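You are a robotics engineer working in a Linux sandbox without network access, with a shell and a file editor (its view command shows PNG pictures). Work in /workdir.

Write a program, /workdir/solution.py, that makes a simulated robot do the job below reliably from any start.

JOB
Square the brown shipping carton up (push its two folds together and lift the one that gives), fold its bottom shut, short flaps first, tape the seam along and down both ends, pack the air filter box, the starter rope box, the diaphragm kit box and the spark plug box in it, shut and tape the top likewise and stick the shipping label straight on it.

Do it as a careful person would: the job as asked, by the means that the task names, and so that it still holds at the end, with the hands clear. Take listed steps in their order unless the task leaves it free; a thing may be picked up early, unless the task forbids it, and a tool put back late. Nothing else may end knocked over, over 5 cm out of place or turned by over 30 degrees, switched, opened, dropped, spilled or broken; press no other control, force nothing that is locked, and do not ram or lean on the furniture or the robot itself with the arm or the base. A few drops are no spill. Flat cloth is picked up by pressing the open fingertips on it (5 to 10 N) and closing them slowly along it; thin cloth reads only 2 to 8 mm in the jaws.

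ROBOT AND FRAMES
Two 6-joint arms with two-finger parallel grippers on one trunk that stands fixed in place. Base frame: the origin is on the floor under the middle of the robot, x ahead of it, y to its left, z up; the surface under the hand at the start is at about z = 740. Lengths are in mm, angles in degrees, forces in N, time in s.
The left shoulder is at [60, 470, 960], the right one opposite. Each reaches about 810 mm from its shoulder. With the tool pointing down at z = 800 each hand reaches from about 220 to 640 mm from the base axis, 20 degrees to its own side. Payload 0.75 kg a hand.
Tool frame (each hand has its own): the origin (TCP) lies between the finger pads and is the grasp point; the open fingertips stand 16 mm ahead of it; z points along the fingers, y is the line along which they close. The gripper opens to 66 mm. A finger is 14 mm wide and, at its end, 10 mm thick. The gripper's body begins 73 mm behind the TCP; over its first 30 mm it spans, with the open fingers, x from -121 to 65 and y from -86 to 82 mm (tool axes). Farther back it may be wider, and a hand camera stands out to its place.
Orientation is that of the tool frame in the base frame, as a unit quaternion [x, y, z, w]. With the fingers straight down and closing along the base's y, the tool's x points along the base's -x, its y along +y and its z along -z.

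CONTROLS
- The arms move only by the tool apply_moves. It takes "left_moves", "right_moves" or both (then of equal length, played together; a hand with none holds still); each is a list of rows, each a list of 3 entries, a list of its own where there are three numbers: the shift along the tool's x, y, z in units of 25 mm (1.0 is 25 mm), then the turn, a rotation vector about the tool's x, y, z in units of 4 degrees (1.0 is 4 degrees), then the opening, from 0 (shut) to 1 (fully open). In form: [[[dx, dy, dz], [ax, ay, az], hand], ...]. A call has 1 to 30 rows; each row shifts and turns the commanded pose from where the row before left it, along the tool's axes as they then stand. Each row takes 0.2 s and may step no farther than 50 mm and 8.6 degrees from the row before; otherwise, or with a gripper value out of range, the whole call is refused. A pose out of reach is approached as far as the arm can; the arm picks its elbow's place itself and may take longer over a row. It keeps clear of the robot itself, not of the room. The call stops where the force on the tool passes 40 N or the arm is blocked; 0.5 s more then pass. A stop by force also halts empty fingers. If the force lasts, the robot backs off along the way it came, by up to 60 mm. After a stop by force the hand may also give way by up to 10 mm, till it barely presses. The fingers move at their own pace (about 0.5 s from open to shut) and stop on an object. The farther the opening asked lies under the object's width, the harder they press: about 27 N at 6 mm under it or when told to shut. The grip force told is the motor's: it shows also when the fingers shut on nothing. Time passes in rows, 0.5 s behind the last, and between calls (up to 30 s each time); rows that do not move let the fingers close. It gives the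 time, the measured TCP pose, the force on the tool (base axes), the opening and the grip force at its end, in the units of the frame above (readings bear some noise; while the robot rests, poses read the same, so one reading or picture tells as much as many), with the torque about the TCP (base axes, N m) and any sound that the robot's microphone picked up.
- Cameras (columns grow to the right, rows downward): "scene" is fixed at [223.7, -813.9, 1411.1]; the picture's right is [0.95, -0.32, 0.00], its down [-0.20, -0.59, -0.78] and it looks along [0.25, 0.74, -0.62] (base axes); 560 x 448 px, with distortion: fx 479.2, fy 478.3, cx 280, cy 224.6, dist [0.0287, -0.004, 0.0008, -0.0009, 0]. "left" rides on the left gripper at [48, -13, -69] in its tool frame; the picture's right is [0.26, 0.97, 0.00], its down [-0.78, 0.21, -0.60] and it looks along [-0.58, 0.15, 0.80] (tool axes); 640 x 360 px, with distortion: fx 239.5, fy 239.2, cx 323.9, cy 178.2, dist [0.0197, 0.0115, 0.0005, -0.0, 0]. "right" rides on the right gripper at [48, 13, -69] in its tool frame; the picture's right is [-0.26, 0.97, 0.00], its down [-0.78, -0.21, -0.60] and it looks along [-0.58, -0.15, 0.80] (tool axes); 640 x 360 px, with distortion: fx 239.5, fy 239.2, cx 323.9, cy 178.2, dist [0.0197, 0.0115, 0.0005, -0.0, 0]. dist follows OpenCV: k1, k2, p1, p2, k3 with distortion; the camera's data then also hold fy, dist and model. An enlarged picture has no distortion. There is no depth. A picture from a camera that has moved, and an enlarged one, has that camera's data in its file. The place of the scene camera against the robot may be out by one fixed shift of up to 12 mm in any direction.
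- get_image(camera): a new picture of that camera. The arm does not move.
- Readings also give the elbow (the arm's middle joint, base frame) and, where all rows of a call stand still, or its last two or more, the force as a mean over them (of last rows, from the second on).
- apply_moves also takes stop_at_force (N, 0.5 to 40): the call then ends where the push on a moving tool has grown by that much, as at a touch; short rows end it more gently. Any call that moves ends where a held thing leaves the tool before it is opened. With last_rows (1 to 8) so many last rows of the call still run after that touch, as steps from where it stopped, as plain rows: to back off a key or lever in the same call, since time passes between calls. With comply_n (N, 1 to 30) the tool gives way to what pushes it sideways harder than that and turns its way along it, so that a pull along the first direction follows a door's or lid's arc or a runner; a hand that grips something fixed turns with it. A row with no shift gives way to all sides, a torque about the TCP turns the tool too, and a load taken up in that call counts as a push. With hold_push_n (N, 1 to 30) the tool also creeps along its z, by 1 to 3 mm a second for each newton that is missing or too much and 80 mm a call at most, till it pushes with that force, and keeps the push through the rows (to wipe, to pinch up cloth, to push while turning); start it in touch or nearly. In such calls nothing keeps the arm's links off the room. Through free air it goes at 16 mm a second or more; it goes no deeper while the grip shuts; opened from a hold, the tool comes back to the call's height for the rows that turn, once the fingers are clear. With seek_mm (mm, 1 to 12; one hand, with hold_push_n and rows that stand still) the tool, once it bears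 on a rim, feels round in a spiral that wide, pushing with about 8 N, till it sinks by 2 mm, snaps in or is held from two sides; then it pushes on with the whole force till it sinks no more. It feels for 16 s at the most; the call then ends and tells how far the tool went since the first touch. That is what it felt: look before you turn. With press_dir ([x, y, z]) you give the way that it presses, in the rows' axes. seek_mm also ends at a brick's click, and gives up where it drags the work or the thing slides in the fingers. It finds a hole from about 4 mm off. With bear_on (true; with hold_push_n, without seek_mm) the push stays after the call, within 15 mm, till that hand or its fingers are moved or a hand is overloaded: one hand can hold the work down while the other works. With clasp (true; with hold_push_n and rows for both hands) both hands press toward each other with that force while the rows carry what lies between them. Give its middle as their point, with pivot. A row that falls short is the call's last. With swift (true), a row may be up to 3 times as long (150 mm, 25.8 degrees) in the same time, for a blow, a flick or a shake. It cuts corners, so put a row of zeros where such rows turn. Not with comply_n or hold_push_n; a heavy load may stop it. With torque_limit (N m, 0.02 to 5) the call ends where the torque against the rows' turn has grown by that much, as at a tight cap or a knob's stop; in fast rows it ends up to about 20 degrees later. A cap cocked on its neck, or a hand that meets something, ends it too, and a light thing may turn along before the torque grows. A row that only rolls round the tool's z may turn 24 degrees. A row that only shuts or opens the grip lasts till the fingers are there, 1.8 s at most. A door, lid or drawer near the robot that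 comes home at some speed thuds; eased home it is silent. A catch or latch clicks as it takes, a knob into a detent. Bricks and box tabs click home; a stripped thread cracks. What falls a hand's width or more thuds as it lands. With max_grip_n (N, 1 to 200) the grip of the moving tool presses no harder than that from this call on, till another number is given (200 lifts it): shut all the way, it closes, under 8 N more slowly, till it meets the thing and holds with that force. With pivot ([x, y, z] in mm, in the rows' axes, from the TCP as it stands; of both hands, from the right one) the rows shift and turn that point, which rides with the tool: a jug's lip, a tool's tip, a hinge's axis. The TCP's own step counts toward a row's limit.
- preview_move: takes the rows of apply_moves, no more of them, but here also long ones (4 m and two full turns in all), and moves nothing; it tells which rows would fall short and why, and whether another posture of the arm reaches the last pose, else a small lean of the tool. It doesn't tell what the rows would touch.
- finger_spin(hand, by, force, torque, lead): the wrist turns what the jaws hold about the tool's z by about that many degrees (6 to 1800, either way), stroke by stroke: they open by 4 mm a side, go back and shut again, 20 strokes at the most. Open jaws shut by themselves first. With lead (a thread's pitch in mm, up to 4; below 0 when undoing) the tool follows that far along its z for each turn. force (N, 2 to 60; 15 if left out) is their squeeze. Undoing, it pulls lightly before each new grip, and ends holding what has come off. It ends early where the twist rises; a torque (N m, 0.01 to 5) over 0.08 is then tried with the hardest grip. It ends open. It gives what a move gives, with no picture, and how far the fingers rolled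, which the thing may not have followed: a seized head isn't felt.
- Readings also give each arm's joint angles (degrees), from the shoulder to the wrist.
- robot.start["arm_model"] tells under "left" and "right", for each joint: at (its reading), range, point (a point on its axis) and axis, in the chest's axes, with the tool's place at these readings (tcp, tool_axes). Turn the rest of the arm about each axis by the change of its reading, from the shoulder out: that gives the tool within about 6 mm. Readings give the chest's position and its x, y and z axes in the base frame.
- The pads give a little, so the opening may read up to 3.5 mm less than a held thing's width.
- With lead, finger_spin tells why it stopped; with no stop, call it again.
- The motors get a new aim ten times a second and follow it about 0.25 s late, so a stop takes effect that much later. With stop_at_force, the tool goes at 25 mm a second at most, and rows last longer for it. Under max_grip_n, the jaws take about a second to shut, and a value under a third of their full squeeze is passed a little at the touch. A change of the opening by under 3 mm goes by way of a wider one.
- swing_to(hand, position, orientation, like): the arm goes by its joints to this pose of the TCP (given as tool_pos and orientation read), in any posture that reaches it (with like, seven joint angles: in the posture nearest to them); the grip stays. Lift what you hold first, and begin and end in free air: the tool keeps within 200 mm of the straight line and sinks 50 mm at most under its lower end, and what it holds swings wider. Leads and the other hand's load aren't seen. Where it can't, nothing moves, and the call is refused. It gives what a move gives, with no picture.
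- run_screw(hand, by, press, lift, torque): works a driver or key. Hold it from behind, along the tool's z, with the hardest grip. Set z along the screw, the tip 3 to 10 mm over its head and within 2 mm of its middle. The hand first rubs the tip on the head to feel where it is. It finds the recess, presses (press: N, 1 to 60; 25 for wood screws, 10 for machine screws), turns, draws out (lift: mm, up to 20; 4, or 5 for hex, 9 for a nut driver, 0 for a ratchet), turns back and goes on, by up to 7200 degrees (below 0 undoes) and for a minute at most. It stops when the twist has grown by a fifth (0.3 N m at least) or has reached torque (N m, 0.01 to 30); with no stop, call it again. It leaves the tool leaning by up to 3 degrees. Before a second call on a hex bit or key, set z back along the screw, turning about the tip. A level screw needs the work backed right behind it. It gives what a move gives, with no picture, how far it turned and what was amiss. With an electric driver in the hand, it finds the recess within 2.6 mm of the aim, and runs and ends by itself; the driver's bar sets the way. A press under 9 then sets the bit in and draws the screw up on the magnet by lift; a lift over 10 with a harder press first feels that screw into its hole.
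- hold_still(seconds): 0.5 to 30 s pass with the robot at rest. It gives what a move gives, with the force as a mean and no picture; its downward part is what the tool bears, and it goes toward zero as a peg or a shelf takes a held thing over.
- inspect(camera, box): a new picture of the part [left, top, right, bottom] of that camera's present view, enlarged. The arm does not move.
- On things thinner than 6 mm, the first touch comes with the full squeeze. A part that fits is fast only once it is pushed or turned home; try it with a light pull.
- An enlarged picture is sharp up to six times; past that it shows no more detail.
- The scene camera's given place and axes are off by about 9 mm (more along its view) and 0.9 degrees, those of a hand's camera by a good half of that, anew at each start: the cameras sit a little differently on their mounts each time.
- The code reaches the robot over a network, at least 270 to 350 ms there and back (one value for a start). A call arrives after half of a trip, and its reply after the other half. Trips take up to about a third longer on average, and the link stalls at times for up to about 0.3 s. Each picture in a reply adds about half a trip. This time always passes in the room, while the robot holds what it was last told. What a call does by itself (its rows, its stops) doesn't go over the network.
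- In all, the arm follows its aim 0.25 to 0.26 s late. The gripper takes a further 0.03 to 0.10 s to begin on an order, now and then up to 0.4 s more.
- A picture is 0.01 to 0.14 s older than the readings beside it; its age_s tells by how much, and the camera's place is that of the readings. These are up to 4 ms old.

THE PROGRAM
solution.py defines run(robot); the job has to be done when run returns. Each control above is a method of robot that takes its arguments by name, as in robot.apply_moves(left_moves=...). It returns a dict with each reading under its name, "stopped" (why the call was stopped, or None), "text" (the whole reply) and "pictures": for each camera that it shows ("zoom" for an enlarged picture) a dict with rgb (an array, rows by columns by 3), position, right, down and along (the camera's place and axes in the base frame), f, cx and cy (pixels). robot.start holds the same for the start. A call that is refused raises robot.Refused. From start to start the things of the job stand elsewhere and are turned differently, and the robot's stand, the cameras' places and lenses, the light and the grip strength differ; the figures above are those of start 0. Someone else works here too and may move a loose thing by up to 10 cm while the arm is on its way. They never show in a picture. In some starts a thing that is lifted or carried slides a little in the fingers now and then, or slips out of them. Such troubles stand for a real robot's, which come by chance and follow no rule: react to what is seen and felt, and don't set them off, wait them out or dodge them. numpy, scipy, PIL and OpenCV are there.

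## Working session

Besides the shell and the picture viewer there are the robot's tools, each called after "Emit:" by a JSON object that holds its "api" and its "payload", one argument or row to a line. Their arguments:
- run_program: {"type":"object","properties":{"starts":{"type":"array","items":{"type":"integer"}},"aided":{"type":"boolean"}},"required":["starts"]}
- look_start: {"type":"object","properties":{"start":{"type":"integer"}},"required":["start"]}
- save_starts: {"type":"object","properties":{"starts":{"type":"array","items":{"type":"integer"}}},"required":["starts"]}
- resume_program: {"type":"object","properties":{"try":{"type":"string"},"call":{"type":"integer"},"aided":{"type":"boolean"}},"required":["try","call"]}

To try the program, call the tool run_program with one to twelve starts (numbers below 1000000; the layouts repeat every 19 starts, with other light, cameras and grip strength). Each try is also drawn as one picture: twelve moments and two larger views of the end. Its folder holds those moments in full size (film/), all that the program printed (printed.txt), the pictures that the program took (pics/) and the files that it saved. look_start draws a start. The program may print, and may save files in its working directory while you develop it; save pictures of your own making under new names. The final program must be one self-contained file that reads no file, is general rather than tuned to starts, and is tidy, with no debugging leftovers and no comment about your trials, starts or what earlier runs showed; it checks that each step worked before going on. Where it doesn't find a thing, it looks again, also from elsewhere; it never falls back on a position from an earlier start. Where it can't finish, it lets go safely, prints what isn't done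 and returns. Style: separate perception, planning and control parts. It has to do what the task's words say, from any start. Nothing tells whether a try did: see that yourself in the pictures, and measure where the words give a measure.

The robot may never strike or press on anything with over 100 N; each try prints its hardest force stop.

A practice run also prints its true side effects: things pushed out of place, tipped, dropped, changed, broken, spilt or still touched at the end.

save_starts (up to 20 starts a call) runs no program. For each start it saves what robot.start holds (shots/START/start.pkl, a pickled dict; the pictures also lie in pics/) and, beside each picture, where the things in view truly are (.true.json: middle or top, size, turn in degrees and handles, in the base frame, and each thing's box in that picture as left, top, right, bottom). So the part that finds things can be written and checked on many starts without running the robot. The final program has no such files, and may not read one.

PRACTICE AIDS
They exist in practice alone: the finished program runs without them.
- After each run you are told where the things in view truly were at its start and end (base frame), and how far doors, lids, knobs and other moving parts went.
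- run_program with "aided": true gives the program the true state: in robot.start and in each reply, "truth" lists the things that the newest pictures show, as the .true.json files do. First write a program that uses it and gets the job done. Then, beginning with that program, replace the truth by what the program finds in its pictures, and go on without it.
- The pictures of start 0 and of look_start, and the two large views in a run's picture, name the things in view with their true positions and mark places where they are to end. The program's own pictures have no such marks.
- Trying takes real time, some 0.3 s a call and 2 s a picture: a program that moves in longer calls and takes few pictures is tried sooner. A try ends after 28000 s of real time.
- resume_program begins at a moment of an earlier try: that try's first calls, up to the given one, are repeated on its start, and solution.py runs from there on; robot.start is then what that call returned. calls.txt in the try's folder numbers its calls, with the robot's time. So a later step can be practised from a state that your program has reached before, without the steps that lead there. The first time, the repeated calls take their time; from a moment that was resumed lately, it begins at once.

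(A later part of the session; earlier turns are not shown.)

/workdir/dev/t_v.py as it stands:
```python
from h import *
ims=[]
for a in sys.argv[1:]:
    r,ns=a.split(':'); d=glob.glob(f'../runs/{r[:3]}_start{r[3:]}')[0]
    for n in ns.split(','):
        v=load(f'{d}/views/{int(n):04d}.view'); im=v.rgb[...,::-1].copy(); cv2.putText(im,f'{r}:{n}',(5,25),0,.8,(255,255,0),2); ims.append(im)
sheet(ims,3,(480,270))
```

```bash
cd /workdir; sed -n 470,940p src/f_job.py
```

```text
            self.bend_past_square()
        for _ in range(3):
            front, corner = self.carton.front, self.carton.corner
            if corner >= SQUARE:
                return
            self.overbend = MOST_OVERBEND
            self.reach_folds(front, corner, 20)
            self.press_folds(front, (corner, 0, 0, 0, 20), (corner, 0, 0, 0, 0), step=8)
            self.bend_past_square()
        if self.carton.corner < SQUARE - 5:
            raise Failure("the carton springs back")

    # ---- Carrying the carton ----

    def carry(self, x, y, yaw, roll):
        """Clasps the carton by its end walls and sets it down at that place, rolled so. False if the arms cannot."""
        rig, carton = self.rig, self.carton
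        goal = Carton.resting(x, y, yaw, roll, carton.flaps)
        path = carry_path(carton, goal.pose)
        plans = {hand: plan_clasp(rig.arms[hand], carton, path, self.space("carton")) for hand in HANDS}
        if None in plans.values():
            return False

        def stations(poses, back=0.0, force=0.0):
            return {hand: [(pose @ hold.shifted(-back * SIDE[hand] * X), SIDE[hand] * force * pose.rot[:, 0]) for pose in poses]
                    for hand, (hold, _) in plans.items()}

        for hand, (_, posture) in plans.items():
            self.go(hand, posture, CLASP_OPENING)
        rig.settle(*HANDS)
        self.expect_carton(*HANDS)
        rig.move(**stations([carton.pose], 2), step=10)
        rig.move(**stations([carton.pose] * 2, 0, CLASP_FORCE))
        self.carton, self.guesses = carton.moved(goal.pose), [carton]
        rig.move(**stations(path, 0, CLASP_FORCE))
        rig.move(**stations([goal.pose], 2))
        rig.move(**stations([goal.pose], 30), step=10)
        self.see_carton()
        return True

    def bring(self, x, y, yaw, roll):
        """Carries the carton to that place, if need be by way of one that is easy for both arms."""
        if not (self.carry(x, y, yaw, roll) or self.carry(*EASY_SPOT, self.carton.roll) and self.carry(x, y, yaw, roll)):
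            raise Failure("the hands cannot carry the carton to its place")

    def bring_to_seal(self, roll):
        """Stands the carton where both arms reach for shutting and taping it."""
        arms, grip = self.rig.arms, self.gun_grip
        spot = planned(plan_sealing(arms, roll, self.carton.flaps, grip, self.space("carton")), "stand the carton for taping")
        aim = vec(*spot)
        for _ in range(4):
            at = self.carton.standing
            square = abs(self.carton.corner - 89) < 7
            if square and abs(self.carton.roll) == roll and all(can_seal(arms, at @ drift, grip) for drift in SEALING_DRIFTS):
                return
            self.bring(*aim, roll)
            aim -= 0.6 * np.clip(vec(*self.carton.pose.pos[:2], self.carton.pose.yaw) - spot, -12, 12)
        raise Failure("the carton does not come to stand where it can be taped")

    def turn_upright(self):
        """Turns the carton over in two quarter turns, and ends where it is packed."""
        self.see_carton()
        if abs(self.carton.roll) == 180:
            self.bring(*TURNING_SPOT, -90)
        self.bring(*PACKING_SPOT, 0)

    # ---- Flaps ----

    def shut_short_flaps(self):
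        """Both hands fold the short flaps; the left one stays and holds them."""
        rig, at = self.rig, self.carton.standing
        self.go("left", at @ folding_left(-18).shifted(35 * UP), FULL_OPENING)
        self.go("right", at @ folding_right(-18).shifted(35 * UP), 0)
        rig.settle(*HANDS)
        self.expect_carton("left")
        angles = range(-18, 103, 10)
        rig.move(left=[at @ folding_left(a) for a in angles], right=[at @ folding_right(a) for a in angles], step=12)
        rig.move(left=[at @ holding_short(18)], step=5)
        rig.move(right=[at @ folding_right(102).shifted(by) for by in (vec(20, 0, 20), vec(110, 0, 70))], step=15)
        self.carton.set_upper(left=100.0, right=100.0)

    def shut_long_flaps(self, holding):
        """The right hand folds the near flap. The left one, if it is holding the short flaps, leaves them,
        folds the far flap, and stays and holds both."""
        rig, at = self.rig, self.carton.standing

        def stroke(folding, out, first, force):
            pushes = [(a, min(1, (a - first) / 15) * (-out * cosd(a - 10) - UP * sind(a - 10))) for a in np.linspace(first, 90, 14)]
            return [(at @ folding(a), FOLD_FORCE * at.rot @ way) for a, way in pushes] + [(at @ folding(90), -force * UP)]

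        first = min(self.carton.upper_angle("near"), 0) - 18
        self.go("right", at @ folding_near(first).shifted(-25 * Y), FULL_OPENING, vec(70, 30, 70, -39, 70, 0))
        rig.move(right=stroke(folding_near, -Y, first, 12), step=12)
        self.carton.set_upper(left=90.0, right=90.0, near=90.0)
        first = min(self.carton.upper_angle("far"), 0) - 18
        behind = [at @ folding_far(first).shifted(vec(-40, 10, height)) for height in (60, 0)]
        if holding:
            rig.move(left=[at @ holding_short(-20), at @ holding_short(-70).shifted(-40 * X), at @ holding_short(-100).shifted(-90 * X)], step=15)
        else:
            self.go("left", behind[0])
        rig.move(left=behind, openings={"left": STRADDLE})
        rig.move(left=stroke(folding_far, Y, first, HOLD_FORCE), step=12)
        self.carton.set_upper(far=90.0)
        rig.move(right=[at @ folding_near(90).shifted(by) for by in (vec(0, -10, 10), vec(0, -50, 60))], step=15)

    def spread_long_flaps(self):
        """Bends both long flaps outward, so that a hand can reach into the carton."""
        rig, at = self.rig, self.carton.standing
        for hand in HANDS:
            self.go(hand, at @ spreading(hand, 15).shifted(50 * UP), 0)
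        rig.settle(*HANDS)
        angles = [*range(15, -91, -10), -80, -60, -40]
        rig.move(**{hand: [at @ spreading(hand, a) for a in angles] for hand in HANDS}, step=12)
        rig.move(**{hand: [at @ spreading(hand, -15).shifted(50 * UP)] for hand in HANDS})
        self.carton.set_upper(near=-35.0, far=-35.0)

    # ---- The tape gun ----

    def hold_gun(self, hold):
        arm = self.rig.right
        arm.contact, arm.load, arm.weight = hold @ ROLLER, hold @ gun_points(), (hold @ GUN_MASS_CENTRE, GUN_WEIGHT)
        self.gun, self.gun_in_hand = None, hold

    def forget_gun(self, place):
        arm = self.rig.right
        arm.contact, arm.load, arm.weight = TIP * UP, (), None
        self.gun, self.gun_in_hand = place, None

    def choose_gun_grip(self):
        """Feels how hard the fingers squeeze."""
        self.rig.grip("right", 0, rows=6)
        self.gun_grip = FORWARD_GRIP if self.rig.right.squeeze < WEAK_SQUEEZE else DEEP_GRIP

    def gun_slip(self):
        """Looks at the gun in the hand and gives how far its roller has slid since the last look. If far, it notes how it lies now."""
        if not self.holds("right", GUN_WIDTH):
            raise Failure("the tape gun is not in the hand")
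        view, before = self.rig.look("right"), self.gun_in_hand
        slip = slip_between(self.gun_view, view, before)
        if slip is not None and slip <= self.slip_limit:
            return slip
        hold = find_held_gun(view, before)
        self.gun_view = view
        self.hold_gun(hold or before)
        return slip or (np.linalg.norm(hold @ ROLLER - before @ ROLLER) if hold else 1.5 * LEAST_SLIP)

    def lift_gun(self, grip, like=UPRIGHT_WRIST):
        rig, tool = self.rig, self.gun @ grip
        self.go("right", tool.advanced(-70), FULL_OPENING, like)
        rig.settle("right")
        if gone_from(rig.look("right"), [self.gun @ gun_reds()[0]]):
            raise Failure("the tape gun is no longer where it was")
        rig.move(right=[tool], step=15)
        rig.grip("right", 0, rows=5)
        if not self.holds("right", GUN_WIDTH):
            raise Failure("the tape gun was missed")
        self.hold_gun(grip.inv())
        self.gun_view = rig.look("right")
        rig.move(right=[tool.shifted(30 * UP)], step=10)
        rig.move(right=[tool.shifted(110 * UP)])

    def put_gun_down(self, place, like=UPRIGHT_WRIST):
        rig = self.rig
        self.gun_slip()
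        self.go("right", (place @ self.gun_in_hand.inv()).shifted(90 * UP), like=like)
        rig.settle("right")
        self.gun_slip()
        tool = place @ self.gun_in_hand.inv()
        rig.move(right=[tool.shifted(15 * UP)])
        rig.move(right=[tool], step=4)
        self.forget_gun(place)
        rig.grip("right", 50)
        rig.move(right=[tool.advanced(-70)])

    def return_gun(self):
        """Gets the gun back to its place: from the hand, or from however it has fallen."""
        arm = self.rig.right
        for _ in range(8):
            if self.gun_in_hand and self.gun_in_hand.rot[2, 2] < 0:
                self.put_gun_down(self.gun_home)
                self.tumbled.discard("gun")
            elif self.gun_in_hand:
                self.put_gun_down(*planned(plan_standing(arm, self.gun_in_hand, self.gun_home, self.space(arms=True)), "stand the tape gun up"))
            if "gun" not in self.tumbled:
                return
            self.see_fallen_gun()
            grip = plan_gun_grip(arm, self.gun, self.gun_grip, self.space(arms=True))
            if grip or abs(self.gun.rot[2, 2]) > 0.7:
                self.lift_gun(*planned(grip, "grip the fallen tape gun"))
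            else:
                path, posture = planned(plan_tipping(arm, self.gun, self.space(arms=True)), "lay the tape gun down")
                self.go("right", path[0], 0, posture)
                self.rig.move(right=path, step=10)
        raise Failure("the tape gun does not come back to its place")

    def take_gun(self, ready):
        """Brings the gun to that pose, with the grip that the taping needs."""
        self.return_gun()
        self.see_gun()
        if not self.gun_home or self.gun_home.gap(self.gun)[0] > 35:
            self.gun_home = self.gun
        self.lift_gun(self.gun_grip)
        if self.gun_slip() <= self.slip_limit:
            self.go("right", ready @ self.gun_grip, like=TAPING_START)
            if self.gun_slip() <= self.slip_limit:
                return self.hold_gun(self.gun_grip.inv())
        self.slip_limit += 3
        raise Failure("the tape gun has slid in the fingers")

    # ---- Tape ----

    def rolling(self, x, z, tilt, skew=0.0, push=np.zeros(3)):
        """The station that has the gun's roller there, in the standing carton's axes."""
        at = self.carton.standing
        return at @ gun_at(x, z, tilt, skew) @ self.gun_grip, at.rot @ push

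    @property
    def roller(self):
        return self.carton.standing.inv() @ self.rig.right.touch

    def tape_right_end(self, skew):
        rig, key = self.rig, functools.partial(self.rolling, tilt=FIRST_TILT, skew=skew)
        low, press = LID - TAPE_LEG, -WALL_FORCE * X
        rig.move(right=[key(ROLLER_SIDE + 18, low)])
        rig.settle("right")
        rig.move(right=[key(ROLLER_SIDE, low), key(ROLLER_SIDE, low, push=press)], step=5)
        wall = self.roller[0]
        rig.move(right=[key(wall, low, push=press), key(wall, LID - 5, push=press)], step=6)

    def tape_lid(self, skew):
        """Rolls along the seam, while the left hand gets out of the way and goes on holding the flaps."""
        rig, at, key, press = self.rig, self.carton.standing, self.rolling, -SEAM_FORCE * UP
        rig.move(right=[key(ROLLER_SIDE, LID, FIRST_TILT, skew, -1.5 * X), key(ROLLER_SIDE - 4, ROLLER_LID + 6, FIRST_TILT + 5, skew),
                        key(END - 15, ROLLER_LID + 3, -8, skew / 2)], step=6)
        rig.move(right=[key(END - 17, ROLLER_LID - 3, -8, skew / 2), key(END - 22, ROLLER_LID - 3, -8, skew / 2, press)], step=6)
        top = self.roller[2]
        rig.move(right=[key(END - 24, top, -8, skew / 2, press), key(30, top, 0, 0, press)], step=8)
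        if self.roller[0] > 80:
            raise Failure("the tape gun is stuck on the carton")
        rig.move(left=[at @ folding_far(90).shifted(15 * UP), at @ holding_aside().shifted(20 * UP)], openings={"left": 0})
        rig.move(left=[(at @ holding_aside(), -4 * UP), (at @ holding_aside(), -HOLD_FORCE * UP)], step=6)
        rig.move(right=[key(-END + 35, top, 22, 0, press)], step=8)

    def tape_left_end(self, tilt):
        """Rolls over the edge, presses till the gun pries the fingers, and rolls down the wall."""
        rig, arm, key, press, top = self.rig, self.rig.right, self.rolling, -SEAM_FORCE * UP, self.roller[2]

        def roll_to(x, z):
            """The shoulder cannot lift out here, so the gun is tilted further instead."""
            for more in np.arange(0, 25, 0.5):
                posture = arm.solve(key(x, z, tilt + more)[0])
                if posture is not None and posture[SHOULDER] >= arm.aim[SHOULDER]:
                    return rig.move(right=[key(x, z, tilt + more)], step=5, partly=True)

        rig.move(right=[key(-END, top, 32, 0, press), key(2 - ROLLER_SIDE, top - 2, tilt - 8, 0, press / 3),
                        key(-ROLLER_SIDE, top - 16, tilt - 2)], step=6, turn=4)
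        for outside in -ROLLER_SIDE - np.arange(0, 22, 7):
            rig.move(right=[key(outside, top - 24, tilt)], step=6, partly=True)
            if self.roller[2] < top - 16:
                break
        else:
            raise Failure("the tape gun does not get over the carton's edge")
        width, level = arm.width, self.roller[2]
        for wall in outside + np.arange(14, 40, 5):
            roll_to(wall, level)
            if arm.width > width + PRY:
                break
        roll_to(wall, top - TAPE_LEG)
        roll_to(self.roller[0] - 4, top - TAPE_LEG)

    def withdraw_gun(self):
        """Takes the gun off the left wall, which cuts the tape."""
        arm = self.rig.right
        way = [arm.aim] + gun_exit(arm.aim)
        self.rig.play({"right": [q for a, b in zip(way, way[1:]) for q in joint_line("right", a, b, step=25)]})

    def tape_seam(self):
        """Takes the gun, rolls one strip up the right wall, along the seam and down the left wall, and puts it back."""
        at, free, self.slip_limit = self.carton.standing, functools.partial(self.free_hand, "right"), LEAST_SLIP
        skew, tilt = planned(plan_taping(self.rig.right, at, self.gun_grip), "get the tape gun round the carton")
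        self.persist(functools.partial(self.take_gun, at @ gun_at(ROLLER_SIDE + 30, LID - TAPE_LEG + 25, FIRST_TILT, skew)), free, tries=6)
        self.tape_right_end(skew)
        self.tape_lid(skew)
        self.tape_left_end(tilt)
        self.rig.move(left=[at @ holding_aside().shifted(by) for by in (vec(0, 0, 0), vec(0, 8, 10), vec(-15, 45, 45))], step=12)
        self.rest("left")
        self.withdraw_gun()
        self.persist(self.return_gun, free, tries=4)

    def check_tape(self):
        views, at = self.see_carton(), self.carton.standing
        stretches = {"seam": (np.linspace((-100, 0, LID), (100, 0, LID), 21), UP),
                     "left end": (np.linspace((-END, 0, LID - 8), (-END, 0, LID - 26), 7), -X),
                     "right end": (np.linspace((END, 0, LID - 8), (END, 0, LID - 26), 7), X)}
        for name, (points, normal) in stretches.items():
            share = tape_share(views, at @ points, at.rot @ normal, at.rot @ Y)
            if share is not None and share < 0.5:
                raise Failure(f"the tape is missing on the {name}")

    def seal(self, roll):
        """Shuts and tapes the end that is up when the carton is rolled so."""
        if not self.gun_grip:
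            self.choose_gun_grip()
        self.see_carton()
        self.bring_to_seal(roll)
        untouched = self.carton.upper_angle("near") < 25
        if untouched:
            self.shut_short_flaps()
        self.shut_long_flaps(holding=untouched)
        self.see_carton(("right",))
        self.tape_seam()
        self.check_tape()

    # ---- The label ----

    def peel_label(self):
        rig, arm = self.rig, self.rig.right
        self.rest("left")
        self.label = self.search("the label", functools.partial(find_label, near=self.label.pos), [self.label.pos], ("right",), 250)
        roll, posture = planned(plan_pinch(arm, self.label, self.space("feeder")), "pinch the label")
        path = peeling(self.label, roll)
        self.go("right", path[0].advanced(-40), 50, like=posture)
        rig.settle("right")
        rig.move(right=path[:1], step=8)
        rig.grip("right", 0, rows=5)
        self.label_roll, arm.load = roll, HELD_LABEL
        rig.move(right=path[1:-1], step=5)
        rig.move(right=path[-1:], step=10)

    def dab(self, places, lane=LABEL_LANE, stay=False):
        """The left hand presses the label on at these places along the lid."""
        at, press, keys = self.carton.standing, -DAB_FORCE * UP, []
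        for x in places:
            up, down = at @ dabbing(x, 7, lane), at @ dabbing(x, 0, lane)
            keys += [up, up, down, (down, press), (down, press), down, up]
        self.rig.move(left=keys[:-2] if stay else keys)

    def lay_label(self):
        """The right hand lays the label along the lid, and the left one presses it on and takes it over."""
        rig, at = self.rig, self.carton.standing

        def held(*places):
            return [at @ laying(self.label_roll, x, height) for x, height in places]

        self.go("left", at @ dabbing(-130, 70), 40)
        self.go("right", held((35, 100))[0], like=rig.right.aim)
        rig.settle("right")
        self.expect_carton("left")
        rig.move(right=held((35, 66), (47, 45), (56, 18)), step=6)
        rig.move(left=[at @ dabbing(-48, 25)])
        rig.settle("left")
        self.dab((-48, -37, -26, -15, 5), stay=True)
        rig.grip("right", 10, rows=3)
        self.label_roll, rig.right.load, retreat = None, (), held((70, 18), (95, 22), (140, 70))
        rig.move(right=retreat[:2], step=5)
        rig.move(right=retreat[2:])
        rig.move(left=[at @ dabbing(5), at @ dabbing(5, 7), at @ dabbing(10, 20)])
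        self.dab(range(16, 53, 9))
        rig.move(left=[at @ dabbing(40, 30), at @ dabbing(-100, 90)], step=10)

    def stick_label(self):
        self.see_carton()
        if not self.label_roll:
            if np.abs(vec(*self.carton.pose.pos[:2], self.carton.pose.yaw) - LABELLING_SPOT).max() > 20:
                self.bring(*LABELLING_SPOT, 0)
            self.peel_label()
        self.lay_label()
        self.check_label()

    def check_label(self):
        self.see_carton()
        at = self.carton.standing
        lid = at @ (LID * UP)
        label = self.search("the label on the carton", functools.partial(find_label, near=lid, level=lid[2] + 2), [lid], HANDS, 280)
        if abs(wrap(label.yaw - at.yaw, 90)) > 6:
            raise Failure("the label is askew")

    # ---- Mishaps ----

    def free_hand(self, hand):
        """Gets a hand clear after a mishap. It keeps what it holds, and what it has lost is looked for under it."""
        rig, arm = self.rig, self.rig.arms[hand]
        if hand == "left" and self.box_in_hand and not self.holds("left", 2 * self.box_in_hand[1][1]):
            self.lose_box(*self.box_in_hand[:2])
        if hand == "right" and self.gun_in_hand and not self.holds("right", GUN_WIDTH):
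            gun = arm.pose @ self.gun_in_hand
            self.forget_gun(on_table(*gun.pos[:2], gun.yaw, GUN_LEVEL))
            self.tumbled.add("gun")
        if not (self.box_in_hand if hand == "left" else self.gun_in_hand or self.label_roll):
            arm.contact = TIP * UP
            rig.grip(hand, min(max(arm.opening, arm.width + 8), FULL_OPENING), rows=2)
        if self.space().clearance(arm, arm.aim) < 25 and arm.strain(arm.aim) < MOST_STRAIN:
            back = arm.goal.advanced(-15).shifted(10 * UP)
            rig.move(**{hand: [back, back.shifted(50 * UP)]}, step=10, partly=True)

    def recover(self):
        """Gets both hands clear after a mishap, with what they hold put down."""
        for hand in HANDS:
            with contextlib.suppress(Failure):
                self.free_hand(hand)
        if self.carton and self.carton.roll != -90:
            self.guesses += self.carton.sprung_back()
        if self.box_in_hand:
            self.put_box_down()
        self.rest("left")
        if self.gun_in_hand and self.rig.right.strain(self.rig.right.aim) >= MOST_STRAIN:
            self.withdraw_gun()
        self.return_gun()
        self.rest("right")

    def persist(self, step, recover=None, tries=4):
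        """Does a step, and after a mishap gets clear and tries it again."""
        for tries_left in reversed(range(tries)):
            try:
                return step()
            except MISHAPS as mishap:
                print(f"Mishap: {mishap}.")
                with contextlib.suppress(*MISHAPS):
                    (recover or self.recover)()
                if not tries_left:
                    raise

    def let_go(self, hand):
        """Sets what a hand still holds down on whatever is under it, and takes the hand away."""
        rig, arm, space = self.rig, self.rig.arms[hand], self.space()
        if len(arm.load):
            way = [arm.goal.shifted(-depth * UP) for depth in range(0, 500, 5)]
            free = list(itertools.takewhile(lambda q: space.clearance(arm, q) > 0, arm.trace(way, partly=True)))
            with contextlib.suppress(Failure):
                rig.play({hand: [arm.aim] + free[::2] + free[-1:]})
            rig.grip(hand, FULL_OPENING)
            arm.load, arm.weight = (), None
            rig.move(**{hand: [arm.goal.advanced(-70)]}, partly=True)
        self.rest(hand)

    def steps(self):
        """The job's steps in their order, each with what it gets done."""
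        return [("calibrating the arms", self.calibrate_arms),
                ("finding the things", self.survey),
                ("making room", self.clear_boxes),
                ("squaring the carton up", self.square_up),
                ("shutting and taping the bottom", functools.partial(self.seal, 180)),
                ("turning the carton upright", self.turn_upright),
                ("opening the top wide", self.spread_long_flaps),
                *((f"packing the {name}", functools.partial(self.pack, name)) for name in BOXES),
                ("shutting and taping the top", functools.partial(self.seal, 0)),
                ("sticking the label on", self.stick_label),
                ("getting the hands clear", functools.partial(self.rest, *HANDS))]


def run(robot):
    job = Job(Rig(robot))
    steps = job.steps()
    for k, (_, step) in enumerate(steps):
        try:
            job.persist(step)
        except MISHAPS:
            for hand in HANDS:
                with contextlib.suppress(*MISHAPS):
                    job.let_go(hand)
            print("Not done: " + "; ".join(name for name, _ in steps[k:]) + ".")
            return
    print("Done: the carton is packed, taped and labelled.")
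```

```bash
cd /workdir; cat src/d_control.py; cat /tmp/dry0.txt /tmp/dry1.txt
```

```text
# ======================================================================================
# Control
# ======================================================================================

# The joints' stiffness (N m a degree), their friction (degrees), and the sag and added friction
# (degrees) that come with each metre of the arm's overhang.
STIFFNESS = vec(1.3, 4.6, 4.8, 0.65, 1.5, 0.15)
FRICTION = vec(0.17, 0.12, 0.34, 0.2, 0.22, 0.19)
SAG, LOAD_FRICTION = vec(0, 1.22, 0.85, 2.72, 1.35, 0), vec(0, 0.77, 0.24, 0, 0, 0)
SHOULDER, ELBOW, WRIST = 1, 2, 4
ARM_WEIGHT, SHOULDER_TORQUE, MOST_STRAIN = 10.5, 15.0, 0.975
ROW_STEP, ROW_TURN, ROWS_PER_CALL = 49.0, 8.4, 30


class Stopped(Failure):
    """The robot ended a move early."""


class Arm:
    """One arm: takes true poses and turns them into rows for the robot."""

    def __init__(self, hand, start):
        self.hand, self.calibration = hand, Calibration(hand)
        self.update(start)
        self.ordered = self.read          # the pose that the robot has been told
        self.aim = self.joints.copy()     # the true joint angles that are wanted
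        self.lean = np.zeros(6)           # the share of each joint's friction that the order makes up for
        self.trim = np.zeros(6)           # what the order adds for sag that the model misses
        self.contact = TIP * UP           # the point, in tool axes, with which it pushes
        self.push = np.zeros(3)           # the force with which it pushes there
        self.weight = None                # a held thing's centre of mass in tool axes, and its weight
        self.load = ()                    # points on the held thing, in tool axes
        self.opening = min(self.width, FULL_OPENING)

    def update(self, reply):
        def value(name):
            return reply[f"{self.hand}_{name}"]

        self.read = Pose(value("tool_pos"), Rotation.from_quat(value("orientation")).as_matrix())
        self.joints = np.delete(np.array(value("joint angles"), float), 2)
        self.force = np.array(reply.get(f"{self.hand}_mean force", value("contact_force")), float)
        self.width, self.squeeze = float(value("width")), float(value("finger_force"))

    def set_calibration(self, calibration):
        self.aim = self.aim + calibration.joint_zero - self.calibration.joint_zero
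        self.calibration = calibration

    def pose_at(self, q):
        return forward(self.hand, q).shifted(self.calibration.base_shift)

    @property
    def pose(self):
        """Where the tool truly is."""
        return self.calibration.tool(self.read, self.joints)

    @property
    def touch(self):
        """Where the point with which it pushes truly is."""
        return self.pose @ self.contact

    @property
    def goal(self):
        """Where the tool is wanted."""
        return self.pose_at(self.aim)

    def solve(self, pose, near=None, room=1.5):
        """True joint angles for a true pose, or None."""
        near = self.aim if near is None else near
        found = [q for q in postures(self.hand, pose.shifted(-self.calibration.base_shift))
                 if joint_room(q - self.calibration.joint_zero) >= room]
        return min(found, key=lambda q: np.abs(q - near)[3:].sum(), default=None)

    def trace(self, path, near=None, room=1.5, partly=False):
        """Joint angles along a path of poses. Where a pose is out of reach or the wrist would flip,
        it gives None, or with partly it stays at the last pose that it reaches."""
        track = [self.aim if near is None else near]
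        for pose in path:
            q = self.solve(pose, track[-1], room)
            if q is None or np.abs(q - track[-1]).max() > 70:
                return (track + track[-1:] * len(path))[1:len(path) + 1] if partly else None
            track.append(q)
        return track[1:]

    def burden(self, q):
        """For each joint, the arm's own overhang (m) and the torque that a held thing asks."""
        elbow, wrist, tool = arm_points(self.hand, q)
        overhang = sum(joint_torques(self.hand, q, point, weight * UP) * (np.arange(6) < count)
                       for point, weight, count in ((elbow, 0.8, 2), (wrist, 1.0, 3), (tool.pos, 0.7, 6)))
        middle, weight = self.weight or (np.zeros(3), 0.0)
        return overhang, joint_torques(self.hand, q, tool @ middle, weight * UP)

    def strain(self, q):
        """The torque that the shoulder bears, as a part of the most that it can lift."""
        overhang, held = self.burden(q)
        return -(ARM_WEIGHT * overhang[SHOULDER] + held[SHOULDER]) / SHOULDER_TORQUE

    def order_for(self, q, last):
        """The pose to order so that the joints, with their sag and friction, go from last to q."""
        self.lean = np.where(np.abs(q - last) > 0.1, np.sign(q - last), self.lean)
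        self.aim = q
        overhang, held = self.burden(q)
        motors = q - self.calibration.joint_zero + self.trim + SAG * overhang
        motors += self.lean * (FRICTION + LOAD_FRICTION * np.abs(overhang))
        motors += (held + joint_torques(self.hand, q, forward(self.hand, q) @ self.contact, self.push)) / STIFFNESS
        return forward(self.hand, np.clip(motors, JOINT_RANGE[:, 0] + 0.3, JOINT_RANGE[:, 1] - 0.3))

    def rows_needed(self, start, goal):
        """A strained shoulder and a nearly straight elbow can only move slowly."""
        return max((start[SHOULDER] - goal[SHOULDER]) / (1.0 if self.strain(start) > 0.9 else 6.0),
                   abs(goal[ELBOW] - start[ELBOW]) / np.interp(start[ELBOW], (40, 90), (2.5, 9.0)))

    def row_to(self, pose):
        step = self.ordered.inv() @ pose
        self.ordered = pose
        return [(step.pos / 25).tolist(), (rotvec_of(step.rot) / 4).tolist(), float(np.clip(self.opening / FULL_OPENING, 0, 1))]

    @property
    def stand(self):
        """The true joint angles."""
        q = self.solve(self.pose, self.joints, room=-30)
        return self.joints + self.calibration.joint_zero if q is None else q


class Rig:
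    """Both arms, the cameras and the microphone."""

    def __init__(self, robot):
        self.robot = robot
        self.arms = {hand: Arm(hand, robot.start) for hand in HANDS}
        self.left, self.right = self.arms["left"], self.arms["right"]
        self.reply, self.sounds = robot.start, []

    def take(self, reply):
        self.reply = reply
        for arm in self.arms.values():
            arm.update(reply)
        for sounds in re.findall(r"^heard: (.*)$", reply["text"], re.MULTILINE):
            self.sounds += re.findall(r"\w+", sounds)
        return reply

    def play(self, tracks, openings=None, pushes=None, **options):
        """Runs joint tracks together, each with its pushes; all three go by hand.

        A stop also slackens the other arm, so that is told its order again. After a stop by
        force of an arm that is stretched out, where friction reads as force, it goes on.
        """
        for hand, opening in (openings or {}).items():
            self.arms[hand].opening = opening
        count = max(len(track) for track in tracks.values())
        stations = [{self.arms[hand]: (track[min(k, len(track) - 1)], pushes[hand][k] if pushes else np.zeros(3))
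                     for hand, track in tracks.items()} for k in range(count)]
        for _ in range(4):
            stopped, reached = self.send(stations, options)
            if not stopped:
                return
            stations = stations[reached:]
            for arm in self.arms.values():
                if arm.hand not in tracks:
                    self.send([{arm: (arm.aim, arm.push)}], {})
            if "passed its limit" not in stopped or all(arm.aim[ELBOW] > 80 for arm in stations[0]):
                break
        raise Stopped(stopped)

    def send(self, stations, options):
        """Sends the rows for the stations. Gives the reason of a stop, or None, and the station it was bound for."""
        arms = list(stations[0])
        orders, bound_for = {arm: [arm.ordered] for arm in arms}, [0]
        last = {arm: arm.aim if arm.push.any() else arm.stand for arm in arms}
        for k, station in enumerate(stations):
            ends, parts = {}, 1
            for arm, (q, push) in station.items():
                slow, arm.push = arm.rows_needed(arm.aim, q), push
                ends[arm] = arm.order_for(q, last[arm])
                last[arm] = np.where(np.abs(q - last[arm]) > 0.1, q, last[arm])
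                parts = max(parts, int(max(slow, *np.divide(orders[arm][-1].gap(ends[arm]), (ROW_STEP, ROW_TURN)))) + 1)
            bound_for += [k] * parts
            for arm in arms:
                orders[arm] += [orders[arm][-1].toward(ends[arm], part / parts) for part in range(1, parts + 1)]
        for first in range(0, len(bound_for) - 1, ROWS_PER_CALL):
            moves = {f"{arm.hand}_moves": [arm.row_to(pose) for pose in orders[arm][first + 1:first + 1 + ROWS_PER_CALL]]
                     for arm in arms}
            try:
                reply = self.take(self.robot.apply_moves(**moves, **options))
            except self.robot.Refused as refusal:
                for arm in arms:
                    arm.ordered, arm.aim = orders[arm][first], arm.stand
                raise Stopped(str(refusal)) from None
            stopped = reply["stopped"] or next((f"{key}: {reply[key]}" for key in reply if "out of reach" in key), None)
            if stopped:
                row = re.search(r"row (\d+)", stopped)
                k = min(first + (int(row.group(1)) if row else ROWS_PER_CALL), len(bound_for) - 1)
                for arm in self.arms.values():
                    arm.ordered = arm.read if "measured one" in stopped else orders[arm][k] if arm in arms else arm.ordered
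                for arm in arms:
                    arm.aim, arm.push = arm.stand, np.zeros(3)
                return stopped, bound_for[k]
        return None, len(stations)

    def swing(self, hand, q):
        """A short move by the joints, through free air. It tells the order outright, where rows only tell changes.

        The robot refuses some poses, so it offers others near it.
        """
        arm, nudges = self.arms[hand], (np.zeros(6), vec(0, 0, -3, 0, 0, 0), vec(2, 0, 0, 9, 0, -9), vec(-2, -2, 0, -9, 0, 9))
        for goal in (q + size * nudge for size in (1, 2) for nudge in nudges):
            order = arm.order_for(goal, arm.stand)
            with contextlib.suppress(self.robot.Refused):
                reply = self.take(self.robot.swing_to(hand=hand, position=order.pos.tolist(), like=np.insert(goal, 2, 0).tolist(),
                                                      orientation=Rotation.from_matrix(order.rot).as_quat().tolist()))
                arm.ordered = order
                if reply["stopped"]:
                    arm.ordered, arm.aim = arm.read, arm.stand
                    raise Stopped(reply["stopped"])
                return
        arm.aim = arm.stand
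        self.play({hand: [q]})

    def travel(self, hand, track, opening=None):
        """Runs a joint track through free air. Rows cannot steer a nearly straight wrist, so it swings across there."""
        openings = None if opening is None else {hand: opening}
        stretches = [(straight, list(part)) for straight, part in itertools.groupby(track, key=lambda q: abs(q[WRIST]) < 13)]
        for k, (straight, part) in enumerate(stretches):
            if not straight:
                self.play({hand: part}, openings)
            else:
                for q in part[5:-2:6] + [stretches[k + 1][1][0] if k + 1 < len(stretches) else part[-1]]:
                    self.swing(hand, q)
        if stretches[-1][0]:
            self.play({hand: track[-1:]}, openings)

    def move(self, step=20.0, turn=6.0, openings=None, partly=False, **stations):
        """Moves the named hands together along straight lines through their stations.

        A station is a pose, or a pose and the force with which the hand pushes there.
        """
        keys = {hand: [(self.arms[hand].goal, self.arms[hand].push)] +
                [key if isinstance(key, tuple) else (key, np.zeros(3)) for key in stations[hand]] for hand in stations}
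        paths, pushes = {hand: [] for hand in keys}, {hand: [] for hand in keys}
        for k in range(1, len(next(iter(keys.values())))):
            count = max(len(line(keys[hand][k - 1][0], keys[hand][k][0], step=step, turn=turn)) for hand in keys)
            for hand in keys:
                (start, before), (end, after) = keys[hand][k - 1:k + 1]
                paths[hand] += [start.toward(end, part / count) for part in range(1, count + 1)]
                pushes[hand] += list(np.linspace(before, after, count + 1)[1:])
        tracks = {hand: self.arms[hand].trace(path, partly=partly) for hand, path in paths.items()}
        for hand, track in tracks.items():
            if track is None:
                raise Failure(f"the {hand} hand cannot reach along its way to {paths[hand][-1].pos.round()}")
        self.play(tracks, openings, pushes)

    def grip(self, hand, opening, rows=4, **options):
        """Opens or shuts the fingers and gives their opening."""
        arm = self.arms[hand]
        self.play({hand: [arm.aim] * rows}, {hand: opening}, {hand: [arm.push] * rows}, **options)
        return arm.width

    def settle(self, *hands, within=1.5, tries=3):
        """In free air, trims the orders till the tools are where they are wanted."""
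        for _ in range(tries):
            off = [self.arms[h] for h in hands if max(np.divide(self.arms[h].pose.gap(self.arms[h].goal), (1, 0.5))) > within]
            if not off:
                return
            for arm in off:
                arm.trim = arm.trim + 0.6 * np.clip(arm.aim - arm.stand, -3, 3)
            self.play({arm.hand: [arm.aim] for arm in off})

    def wait(self, seconds):
        self.take(self.robot.hold_still(seconds=seconds))

    def look(self, hand):
        """A new picture of the hand's camera, with its calibrated pose."""
        view, arm = View(self.robot.get_image(camera=hand)["pictures"][hand]), self.arms[hand]
        view.hand, view.read, view.joints, view.tool, view.opening = hand, arm.read, arm.joints, arm.pose, arm.width
        view.pose = arm.calibration.camera(view.told, arm.read, arm.joints)
        return view
```

```bash
cd /workdir; grep -n "^def \|^class \|^[A-Z_, ]* = " src/e_plan.py | cut -c1-170; sed -n '/^def plan_standing/,/^def plan_pinch/p' src/e_plan.py
```

```text
7:def tip_at(point, axes):
12:def leaning(way, lean, x):
17:def gripper_points(opening):
26:def arm_balls(hand, q, opening, load=()):
35:def trunk_room(arm, q):
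43:class Space:
75:def lifted(arm, q, by):
86:UNSEEN = [(Pose((600, 0, TABLE)), vec(400, 900, 85)), (Pose((880, 0, TABLE)), vec(190, 900, 270))]
89:def rest_posture(hand):
93:def route(arm, goal, space, margin=30.0, opening=None):
145:def camera_mount(hand):
150:def looking_at(hand, target, distance, azimuth, dip, roll=0.0, high=0.0):
162:CALIBRATION_VIEWS = ((340, -60, 55, -120), (340, 0, 45, -60), (340, 60, 45, -90), (340, 10, 70, 0),
166:def calibration_postures(arm, middle):
182:VIEWPOINTS = ((62, 0, 1.0), (52, 35, 1.15), (52, -35, 1.15), (75, 0, 1.35))
185:def viewpoints(arm, target, distance, azimuth, dip, space, high=12.0):
199:BRACE_OPENING, FOLD_LANE, NEAREST_FLAT = 45.0, -15.0, 365.0
200:OVERBEND, MOST_OVERBEND, SQUARE = 131, 135, 85
201:LOWER_TIP, UPPER_TIP = vec(0, BRACE_OPENING / 2, TIP), vec(0, -BRACE_OPENING / 2 - 6, TIP)
202:FLAT_BLOCK = Pose((FLAT_MIDDLE, 0, FLAT_TOP / 2)), vec(FLAT_RIGHT - FLAT_MIDDLE, FLAT_HALF_WIDTH, FLAT_TOP / 2)
203:FLAT_FACE = corners(vec(FLAT_RIGHT - FLAT_MIDDLE - 4, FLAT_HALF_WIDTH - 4, 0))[::2] + (FLAT_MIDDLE, 0, 10)
206:def flat_level(x):
210:def sliding(hand, y):
216:def plan_sliding(arm, flats, space):
225:def on_end_wall(side, corner, radius, off):
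231:def bracing(corner, back=0.0):
240:def raising(corner, back=0.0, lean=26.0):
246:def corner_past_square(height):
252:def raising_room(arms, flat, space):
268:def flat_passes(flat, place, space):
274:def plan_raising(arms, flat, space):
294:CLASP_OPENING = 40.0
295:EASY_SPOT, TURNING_SPOT, PACKING_SPOT = (400, 20, -85), (410, 30, -90), (395, 75, -90)
298:def carry_path(carton, goal):
307:def clasp_pose(hand, carton, middle, around, pitch):
317:def track_room(track):
323:def plan_clasp(arm, carton, path, space):
354:LID, END = HALF_OUTSIDE[2], HALF_OUTSIDE[0]
355:HOLDING = leaning(X, 16, -Y)
356:STRADDLE = 36.0
359:def on_flap(out, angle, radius, off=CARD / 2, along=0.0):
366:def folding_left(angle):
372:def holding_short(depth):
377:def folding_right(angle):
382:def folding_near(angle):
389:def folding_far(angle):
395:def holding_aside():
401:def spreading(hand, angle):
407:def gun_grip(lean, x, depth=8.0, turn=0.0):
413:DEEP_GRIP, FORWARD_GRIP, WEAK_SQUEEZE = gun_grip(12, -52), gun_grip(13, -39, -6), 21.0
414:TAPE_LEG, FIRST_TILT = 48.0, -25.0
415:ROLLER_SIDE, ROLLER_LID = END + ROLLER_RADIUS, LID + ROLLER_RADIUS
416:SEALING_SPOT, SEALING_DRIFTS = (420, -28, -62), (Pose(), Pose((2, 5, 0), rot_z(-1)))
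417:TAPING_START, TAPING_END = vec(30, 20, 110, -165, 55, 20), vec(70, 60, 60, -100, 90, -100)
420:def gun_at(x, z, tilt, skew=0.0):
425:def plan_taping(arm, at, grip):
440:def can_seal(arms, at, grip):
446:def plan_sealing(arms, roll, flaps, grip, space):
464:def gun_exit(q):
475:def gun_points():
483:def first_posture(arm, path, space, opening):
492:def plan_gun_grip(arm, gun, wished, space):
503:def plan_standing(arm, hold, home, space):
514:def plan_tipping(arm, gun, space):
531:GRIP_DEPTH, GRIP_SHIFT, FLOOR = 15.0, 10.0, CARD / 2 - SHORT_HINGE
532:UPRIGHT, ANY_LEAN, DRAG_REACH, SHOVE_REACH = (0,), (0, -10, -20, -30), 712, 750
533:PILE_END = dict(zip(BOXES, (1, -1, -1, 1)))
534:WORK_ZONE = Pose((355, 30, TABLE)), vec(200, 235, 100)
535:BRACING_LANE = Pose((-210, FOLD_LANE, 0)), vec(105, 40, 100)
538:def box_opening(half):
542:def box_grips(arm, box, space, leans=UPRIGHT):
558:def packing_blocks():
564:def plan_parking(arm, half, grip, table, free, space, later):
579:def off_shoulder(hand, point):
583:def dragging(hand, box, way, shift, lean):
592:def shoving(hand, box, way, shift, lean):
600:def plan_stroke(arm, touching, reach, box, space):
635:def packing_pose(half, end, level):
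644:LABEL_PITCH, LABEL_BAR, LABEL_LANE, LABELLING_SPOT = 30.0, -33.0, -26.0, (400, 100, -90)
645:HELD_LABEL = np.array([(x, y, z) for x in (-38, 38) for y in (-25, 25) for z in (0, 100)], float)
648:def pinching(roll):
654:def plan_pinch(arm, label, space):
662:def peeling(label, roll):
667:def laying(roll, x, height):
672:def dabbing(x, height=0.0, lane=LABEL_LANE):
def plan_standing(arm, hold, home, space):
    """Where near its home the gun that is held from behind can be stood on its edge, with room to tip it over; or None."""
    for shift, yaw in itertools.product(((40, 0, 0), (0, 0, 0), (40, 60, 0), (40, -60, 0)), (90, 60, 120, 30, 150, 0, 180)):
        gun = on_table(*(home.pos + shift)[:2], yaw) @ GUN_RESTS[2]
        tool, fallen = gun @ hold.inv(), gun @ gun_points() - 130 * gun.rot[:, 2]
        posture = first_posture(arm, [tool.shifted(90 * UP), tool, tool.advanced(-70)], space, 50)
        if posture is not None and space.off(np.concatenate([gun @ gun_points(), fallen])).min() > 25:
            return gun, posture
    return None


def plan_tipping(arm, gun, space):
    """The poses with which the shut hand tips the standing gun over so that its hub is up, and the posture to begin in; or None."""
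    way, top, ahead = -gun.rot[:, 2], gun @ ROLL + 40 * UP, unit(gun.rot[:, 0] * (1, 1, 0))
    for lean, turn, roll in itertools.product((25, 45), range(0, 360, 45), (1, -1)):
        start = tip_at(top - 52 * way, leaning(rot_z(turn) @ ahead, lean, roll * rot_z(turn) @ ahead))
        path = [start.shifted(70 * UP), start, start.shifted(23 * way), start.shifted(115 * way + 14 * UP),
                start.shifted(90 * way + 90 * UP)]
        posture = first_posture(arm, [pose.shifted(-8 * way) for pose in path[:2]], space, 0)
        if posture is not None and first_posture(arm, path, Space([]), 0) is not None:
            return path, posture
    return None


# ======================================================================================
# Planning: the boxes
# ======================================================================================

GRIP_DEPTH, GRIP_SHIFT, FLOOR = 15.0, 10.0, CARD / 2 - SHORT_HINGE
UPRIGHT, ANY_LEAN, DRAG_REACH, SHOVE_REACH = (0,), (0, -10, -20, -30), 712, 750
PILE_END = dict(zip(BOXES, (1, -1, -1, 1)))
WORK_ZONE = Pose((355, 30, TABLE)), vec(200, 235, 100)
BRACING_LANE = Pose((-210, FOLD_LANE, 0)), vec(105, 40, 100)


def box_opening(half):
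    return min(FULL_OPENING, 2 * half[1] + 26)


def box_grips(arm, box, space, leans=UPRIGHT):
    """The grips across a box (its pose and half sizes) that the arm has, in the box's axes, each with its posture over it.

    A grip leans along the box, and an upright one is shifted toward the hand's back.
    """
    pose, half = box
    for lean, turned in itertools.product(leans, (0, 180)):
        grip = tip_at(rot_z(turned) @ vec(GRIP_SHIFT * sind(90 + 3 * lean), 0, half[2] - GRIP_DEPTH), rot_z(turned) @ rot_y(lean) @ POINTING_DOWN)
        path = [(pose @ grip).advanced(by) for by in (-75, -35, 0)] + [(pose @ grip).shifted(55 * UP)]
        start = arm.solve(path[0], UPRIGHT_WRIST, 6)
        track = start is not None and arm.trace(path, start, room=6)
        if track and min(q[ELBOW] for q in track) > 38 and track_room(track) > 12:
            if min(space.clearance(arm, q, box_opening(half), table=False) for q in track) > 1:
                yield grip, track[0]


def packing_blocks():
    """The carton as it will stand for packing."""
    flaps = {(wall, BOTTOM): 90.0 for wall in WALLS} | {(wall, TOP): -35.0 for wall in ("front", "back")}
    return Carton.resting(*PACKING_SPOT, 0, flaps).panels().values()


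def plan_parking(arm, half, grip, table, free, space, later):
    """The nearest pose on the free cells where the arm can put the box that it holds so, and later take it upright."""
    places = table.PLACES[free & grown(free, -1)]
    places = places[(np.linalg.norm(places - shoulder(arm.hand), axis=1) < 620) & (places[:, 0] > 275)]
    for place in sorted(places, key=lambda place: place[0] + 0.7 * place[1]):
        for yaw in (90, -90, 0, 180, 45, -45, 135, -135):
            pose = on_table(*place[:2], yaw, TABLE + half[2])
            if table.all_in(free, footprint(pose, half)) and space.off(footprint(pose, half)).min() > 26:
                track = [arm.solve((pose @ grip).shifted(height * UP), UPRIGHT_WRIST, 8) for height in (0, 60)]
                if all(q is not None and q[WRIST] > 12 and space.clearance(arm, q, box_opening(half), table=False) > 5 for q in track):
                    if any(q[ELBOW] > 48 for _, q in box_grips(arm, (pose, half), later)):
                        return pose
    return None


def off_shoulder(hand, point):
    return np.linalg.norm((point - shoulder(hand))[:2])


def dragging(hand, box, way, shift, lean):
    """The shut hand reaches out and presses behind the middle of the box's top, so that the box does not tip."""
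    pose, half = box
    behind = min(1.1 * half[2], *((half[:2] - 9) / (np.abs(way @ pose.rot[:, :2]) + 1e-6)))
    point = pose.pos + half[2] * UP + (shift - behind) * way
    out = unit((point - shoulder(hand)) * (1, 1, 0))
    return tip_at(point, leaning(out, lean, -out))


def shoving(hand, box, way, shift, lean):
    """The shut hand reaches out and has the side of its fingers behind the box."""
    pose, half = box
    behind, out = np.abs(way @ pose.rot) @ half + (6 if shift else 24), rot_z(90 * SIDE[hand]) @ way
    point = vec(*pose.pos[:2], TABLE + 13) + (shift - behind) * way + 16 * out
    return tip_at(point, leaning(out, max(lean, 40), -out) @ rot_z(20 * SIDE[hand]))


def plan_stroke(arm, touching, reach, box, space):
    """The first and last pose with which a hand, touching a far box so, best brings it toward the left arm, and its shift; or None."""
    pose, half = box
    rim = footprint(Pose((*pose.pos[:2], TABLE + 4), pose.rot), half)

    def room(tool):
        least = 9.0
        for height in (0, 40, 10, 20):
            q = arm.solve(tool.shifted(height * UP), UPRIGHT_WRIST, 3)
            if q is None or q[ELBOW] < 34 or q[WRIST] < 10 or off_shoulder(arm.hand, tool @ (TIP * UP)) > reach:
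                return 0.0
            least = min(least, space.clearance(arm, q, 0))
        return least

    def tool_for(way, shift):
        return max((touching(arm.hand, box, way, shift, lean) for lean in (25, 33, 40, 45, 49, 53)), key=room)

    def remoteness(shift):
        """A place counts as worse where neither hand gets behind the box."""
        left, right = (off_shoulder(hand, pose.pos + shift) for hand in HANDS)
        return max(left, 520) + 0.15 * np.linalg.norm(shift) + 2 * max(0, min(left, right + 10) - DRAG_REACH)

    best, least = None, remoteness(np.zeros(3)) - 10
    for way in (rot_z(turn) @ X for turn in range(70, 211, 7)):
        start = tool_for(way, 0)
        for length in range(15, 241, 15):
            end, shift = tool_for(way, length), length * way
            tightest = min(map(room, (start, end, start.toward(end, 0.5))))
            if tightest < 3 or (pose.pos + shift)[1] > 330 or not space.lets_pass(rim, rim + shift, 8):
                break
            if remoteness(shift) + 5 * (9 - tightest) < least:
                best, least = (start, end, shift), remoteness(shift) + 5 * (9 - tightest)
    return best


def packing_pose(half, end, level):
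    """The tool's pose, in the standing carton's axes, when it lets go of a box over that end's pile."""
    return tip_at(vec(36 * end, 0, max(level + 2 * half[2] - GRIP_DEPTH + 1, LONG_HINGE - 76)), axes_from(-UP, x=end * X))


# ======================================================================================
# Planning: the label
# ======================================================================================

LABEL_PITCH, LABEL_BAR, LABEL_LANE, LABELLING_SPOT = 30.0, -33.0, -26.0, (400, 100, -90)
HELD_LABEL = np.array([(x, y, z) for x in (-38, 38) for y in (-25, 25) for z in (0, 100)], float)


def pinching(roll):
    """The fingers pinch the label's free end, with the camera to one side or the other (1 or -1); in the label's axes."""
    along = Y * cosd(LABEL_PITCH) - UP * sind(LABEL_PITCH)
    return tip_at(LABEL_BAR * Y - 9 * along, axes_from(along, x=roll * X))


def plan_pinch(arm, label, space):
```

```bash
cd /workdir/dev; python3 t_v.py 07245:587; cat /tmp/dry0.txt /tmp/dry1.txt
```

```text
(no output)
```

View /workdir/v/a.png

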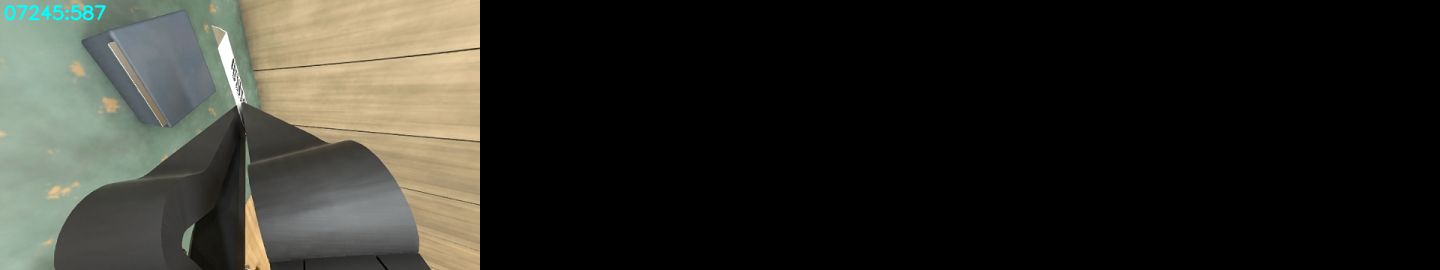

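```bash
cd /workdir; sed -n '/^def find_label/,/^def [a-z_]*(.*):$/p' src/c_things.py | head -60; grep -n "^def \|^class " src/c_things.py src/b_camera.py | cut -c1-150; cat /tmp/dry0.txt /tmp/dry1.txt
```

```text
def find_label(view, near=None, level=LABEL_LEVEL):
    """The pose of the label that lies flat at that height, or None. Its y points away from the robot."""
    fits = []
    for blob, place in patches(view, "white", level, 93, near):
        fits += [Fit([(view, blob)], lambda values: [on_table(*values, level) @ corners(LABEL_HALF)[::2]],
                     (*place[:2], yaw), (30, 30, 40), (16, 6, 4), 2.5) for yaw in (-135, -90, -45, 0)]
    fit = best_fit(fits)
    return fit and on_table(*fit.values[:2], wrap(fit.values[2] + 90, 180) - 90, level)


def gun_reds():
src/c_things.py:7:def outline_points(view, parts):
src/c_things.py:27:def mask_edges(view, mask, pixels, normals, reach):
src/c_things.py:41:class Fit:
src/c_things.py:74:def filled(mask):
src/c_things.py:79:def patches(view, colour, level, size, near=None, gaps=0.05):
src/c_things.py:94:def best_fit(fits, seen=0.6, met=0.7):
src/c_things.py:98:def with_pale_print(view, blob):
src/c_things.py:104:def find_box(view, name, near=None, tumbled=False, others=()):
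src/c_things.py:128:def box_in_carton(view, name, carton):
src/c_things.py:134:def find_label(view, near=None, level=LABEL_LEVEL):
src/c_things.py:144:def gun_reds():
src/c_things.py:152:def find_gun(view, near=None):
src/c_things.py:166:def find_fallen_gun(views, near):
src/c_things.py:203:def near_reds(view):
src/c_things.py:210:def slid(hold, values):
src/c_things.py:214:def held_reds(view, hold):
src/c_things.py:220:def slip_between(before, after, hold):
src/c_things.py:244:def find_held_gun(view, hold):
src/c_things.py:258:def red_places(view):
src/c_things.py:264:def fit_carton(sights, carton, place):
src/c_things.py:278:def likely_places(sights, carton):
src/c_things.py:291:def find_carton(views, guesses):
src/c_things.py:300:def gone_from(view, parts):
src/c_things.py:306:def tape_share(views, points, normal, across):
src/c_things.py:321:class TableMap:
src/b_camera.py:7:class View:
src/b_camera.py:51:def sample(image, pixels):
src/b_camera.py:58:def grown(mask, by):
src/b_camera.py:64:def blobs(mask, least):
src/b_camera.py:71:def outline_of(mask):
src/b_camera.py:76:def pixels_of(mask):
src/b_camera.py:80:def silhouette(view, parts, scale=1):
src/b_camera.py:89:def at_pixels(mask, pixels):
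src/b_camera.py:94:def softened(residuals, scale):
src/b_camera.py:99:def finger_mask(view):
src/b_camera.py:106:def colour_masks(view):
src/b_camera.py:127:class Calibration:
src/b_camera.py:153:def flat_edges(spacing=7.0):
src/b_camera.py:171:def flat_blob(view, near=None):
src/b_camera.py:184:def flat_rim(view, blob):
src/b_camera.py:190:def off_flat_outline(points, flat):
src/b_camera.py:195:def find_flat(view):
src/b_camera.py:221:def card_edges(view, camera, points, outward, reach):
src/b_camera.py:239:def flat_matches(view, camera, flat, reach):
src/b_camera.py:251:def flat_misses(view, camera, flat, matches):
src/b_camera.py:256:def refine_flat(views, flat):
src/b_camera.py:269:def calibrate(views, flat):
```

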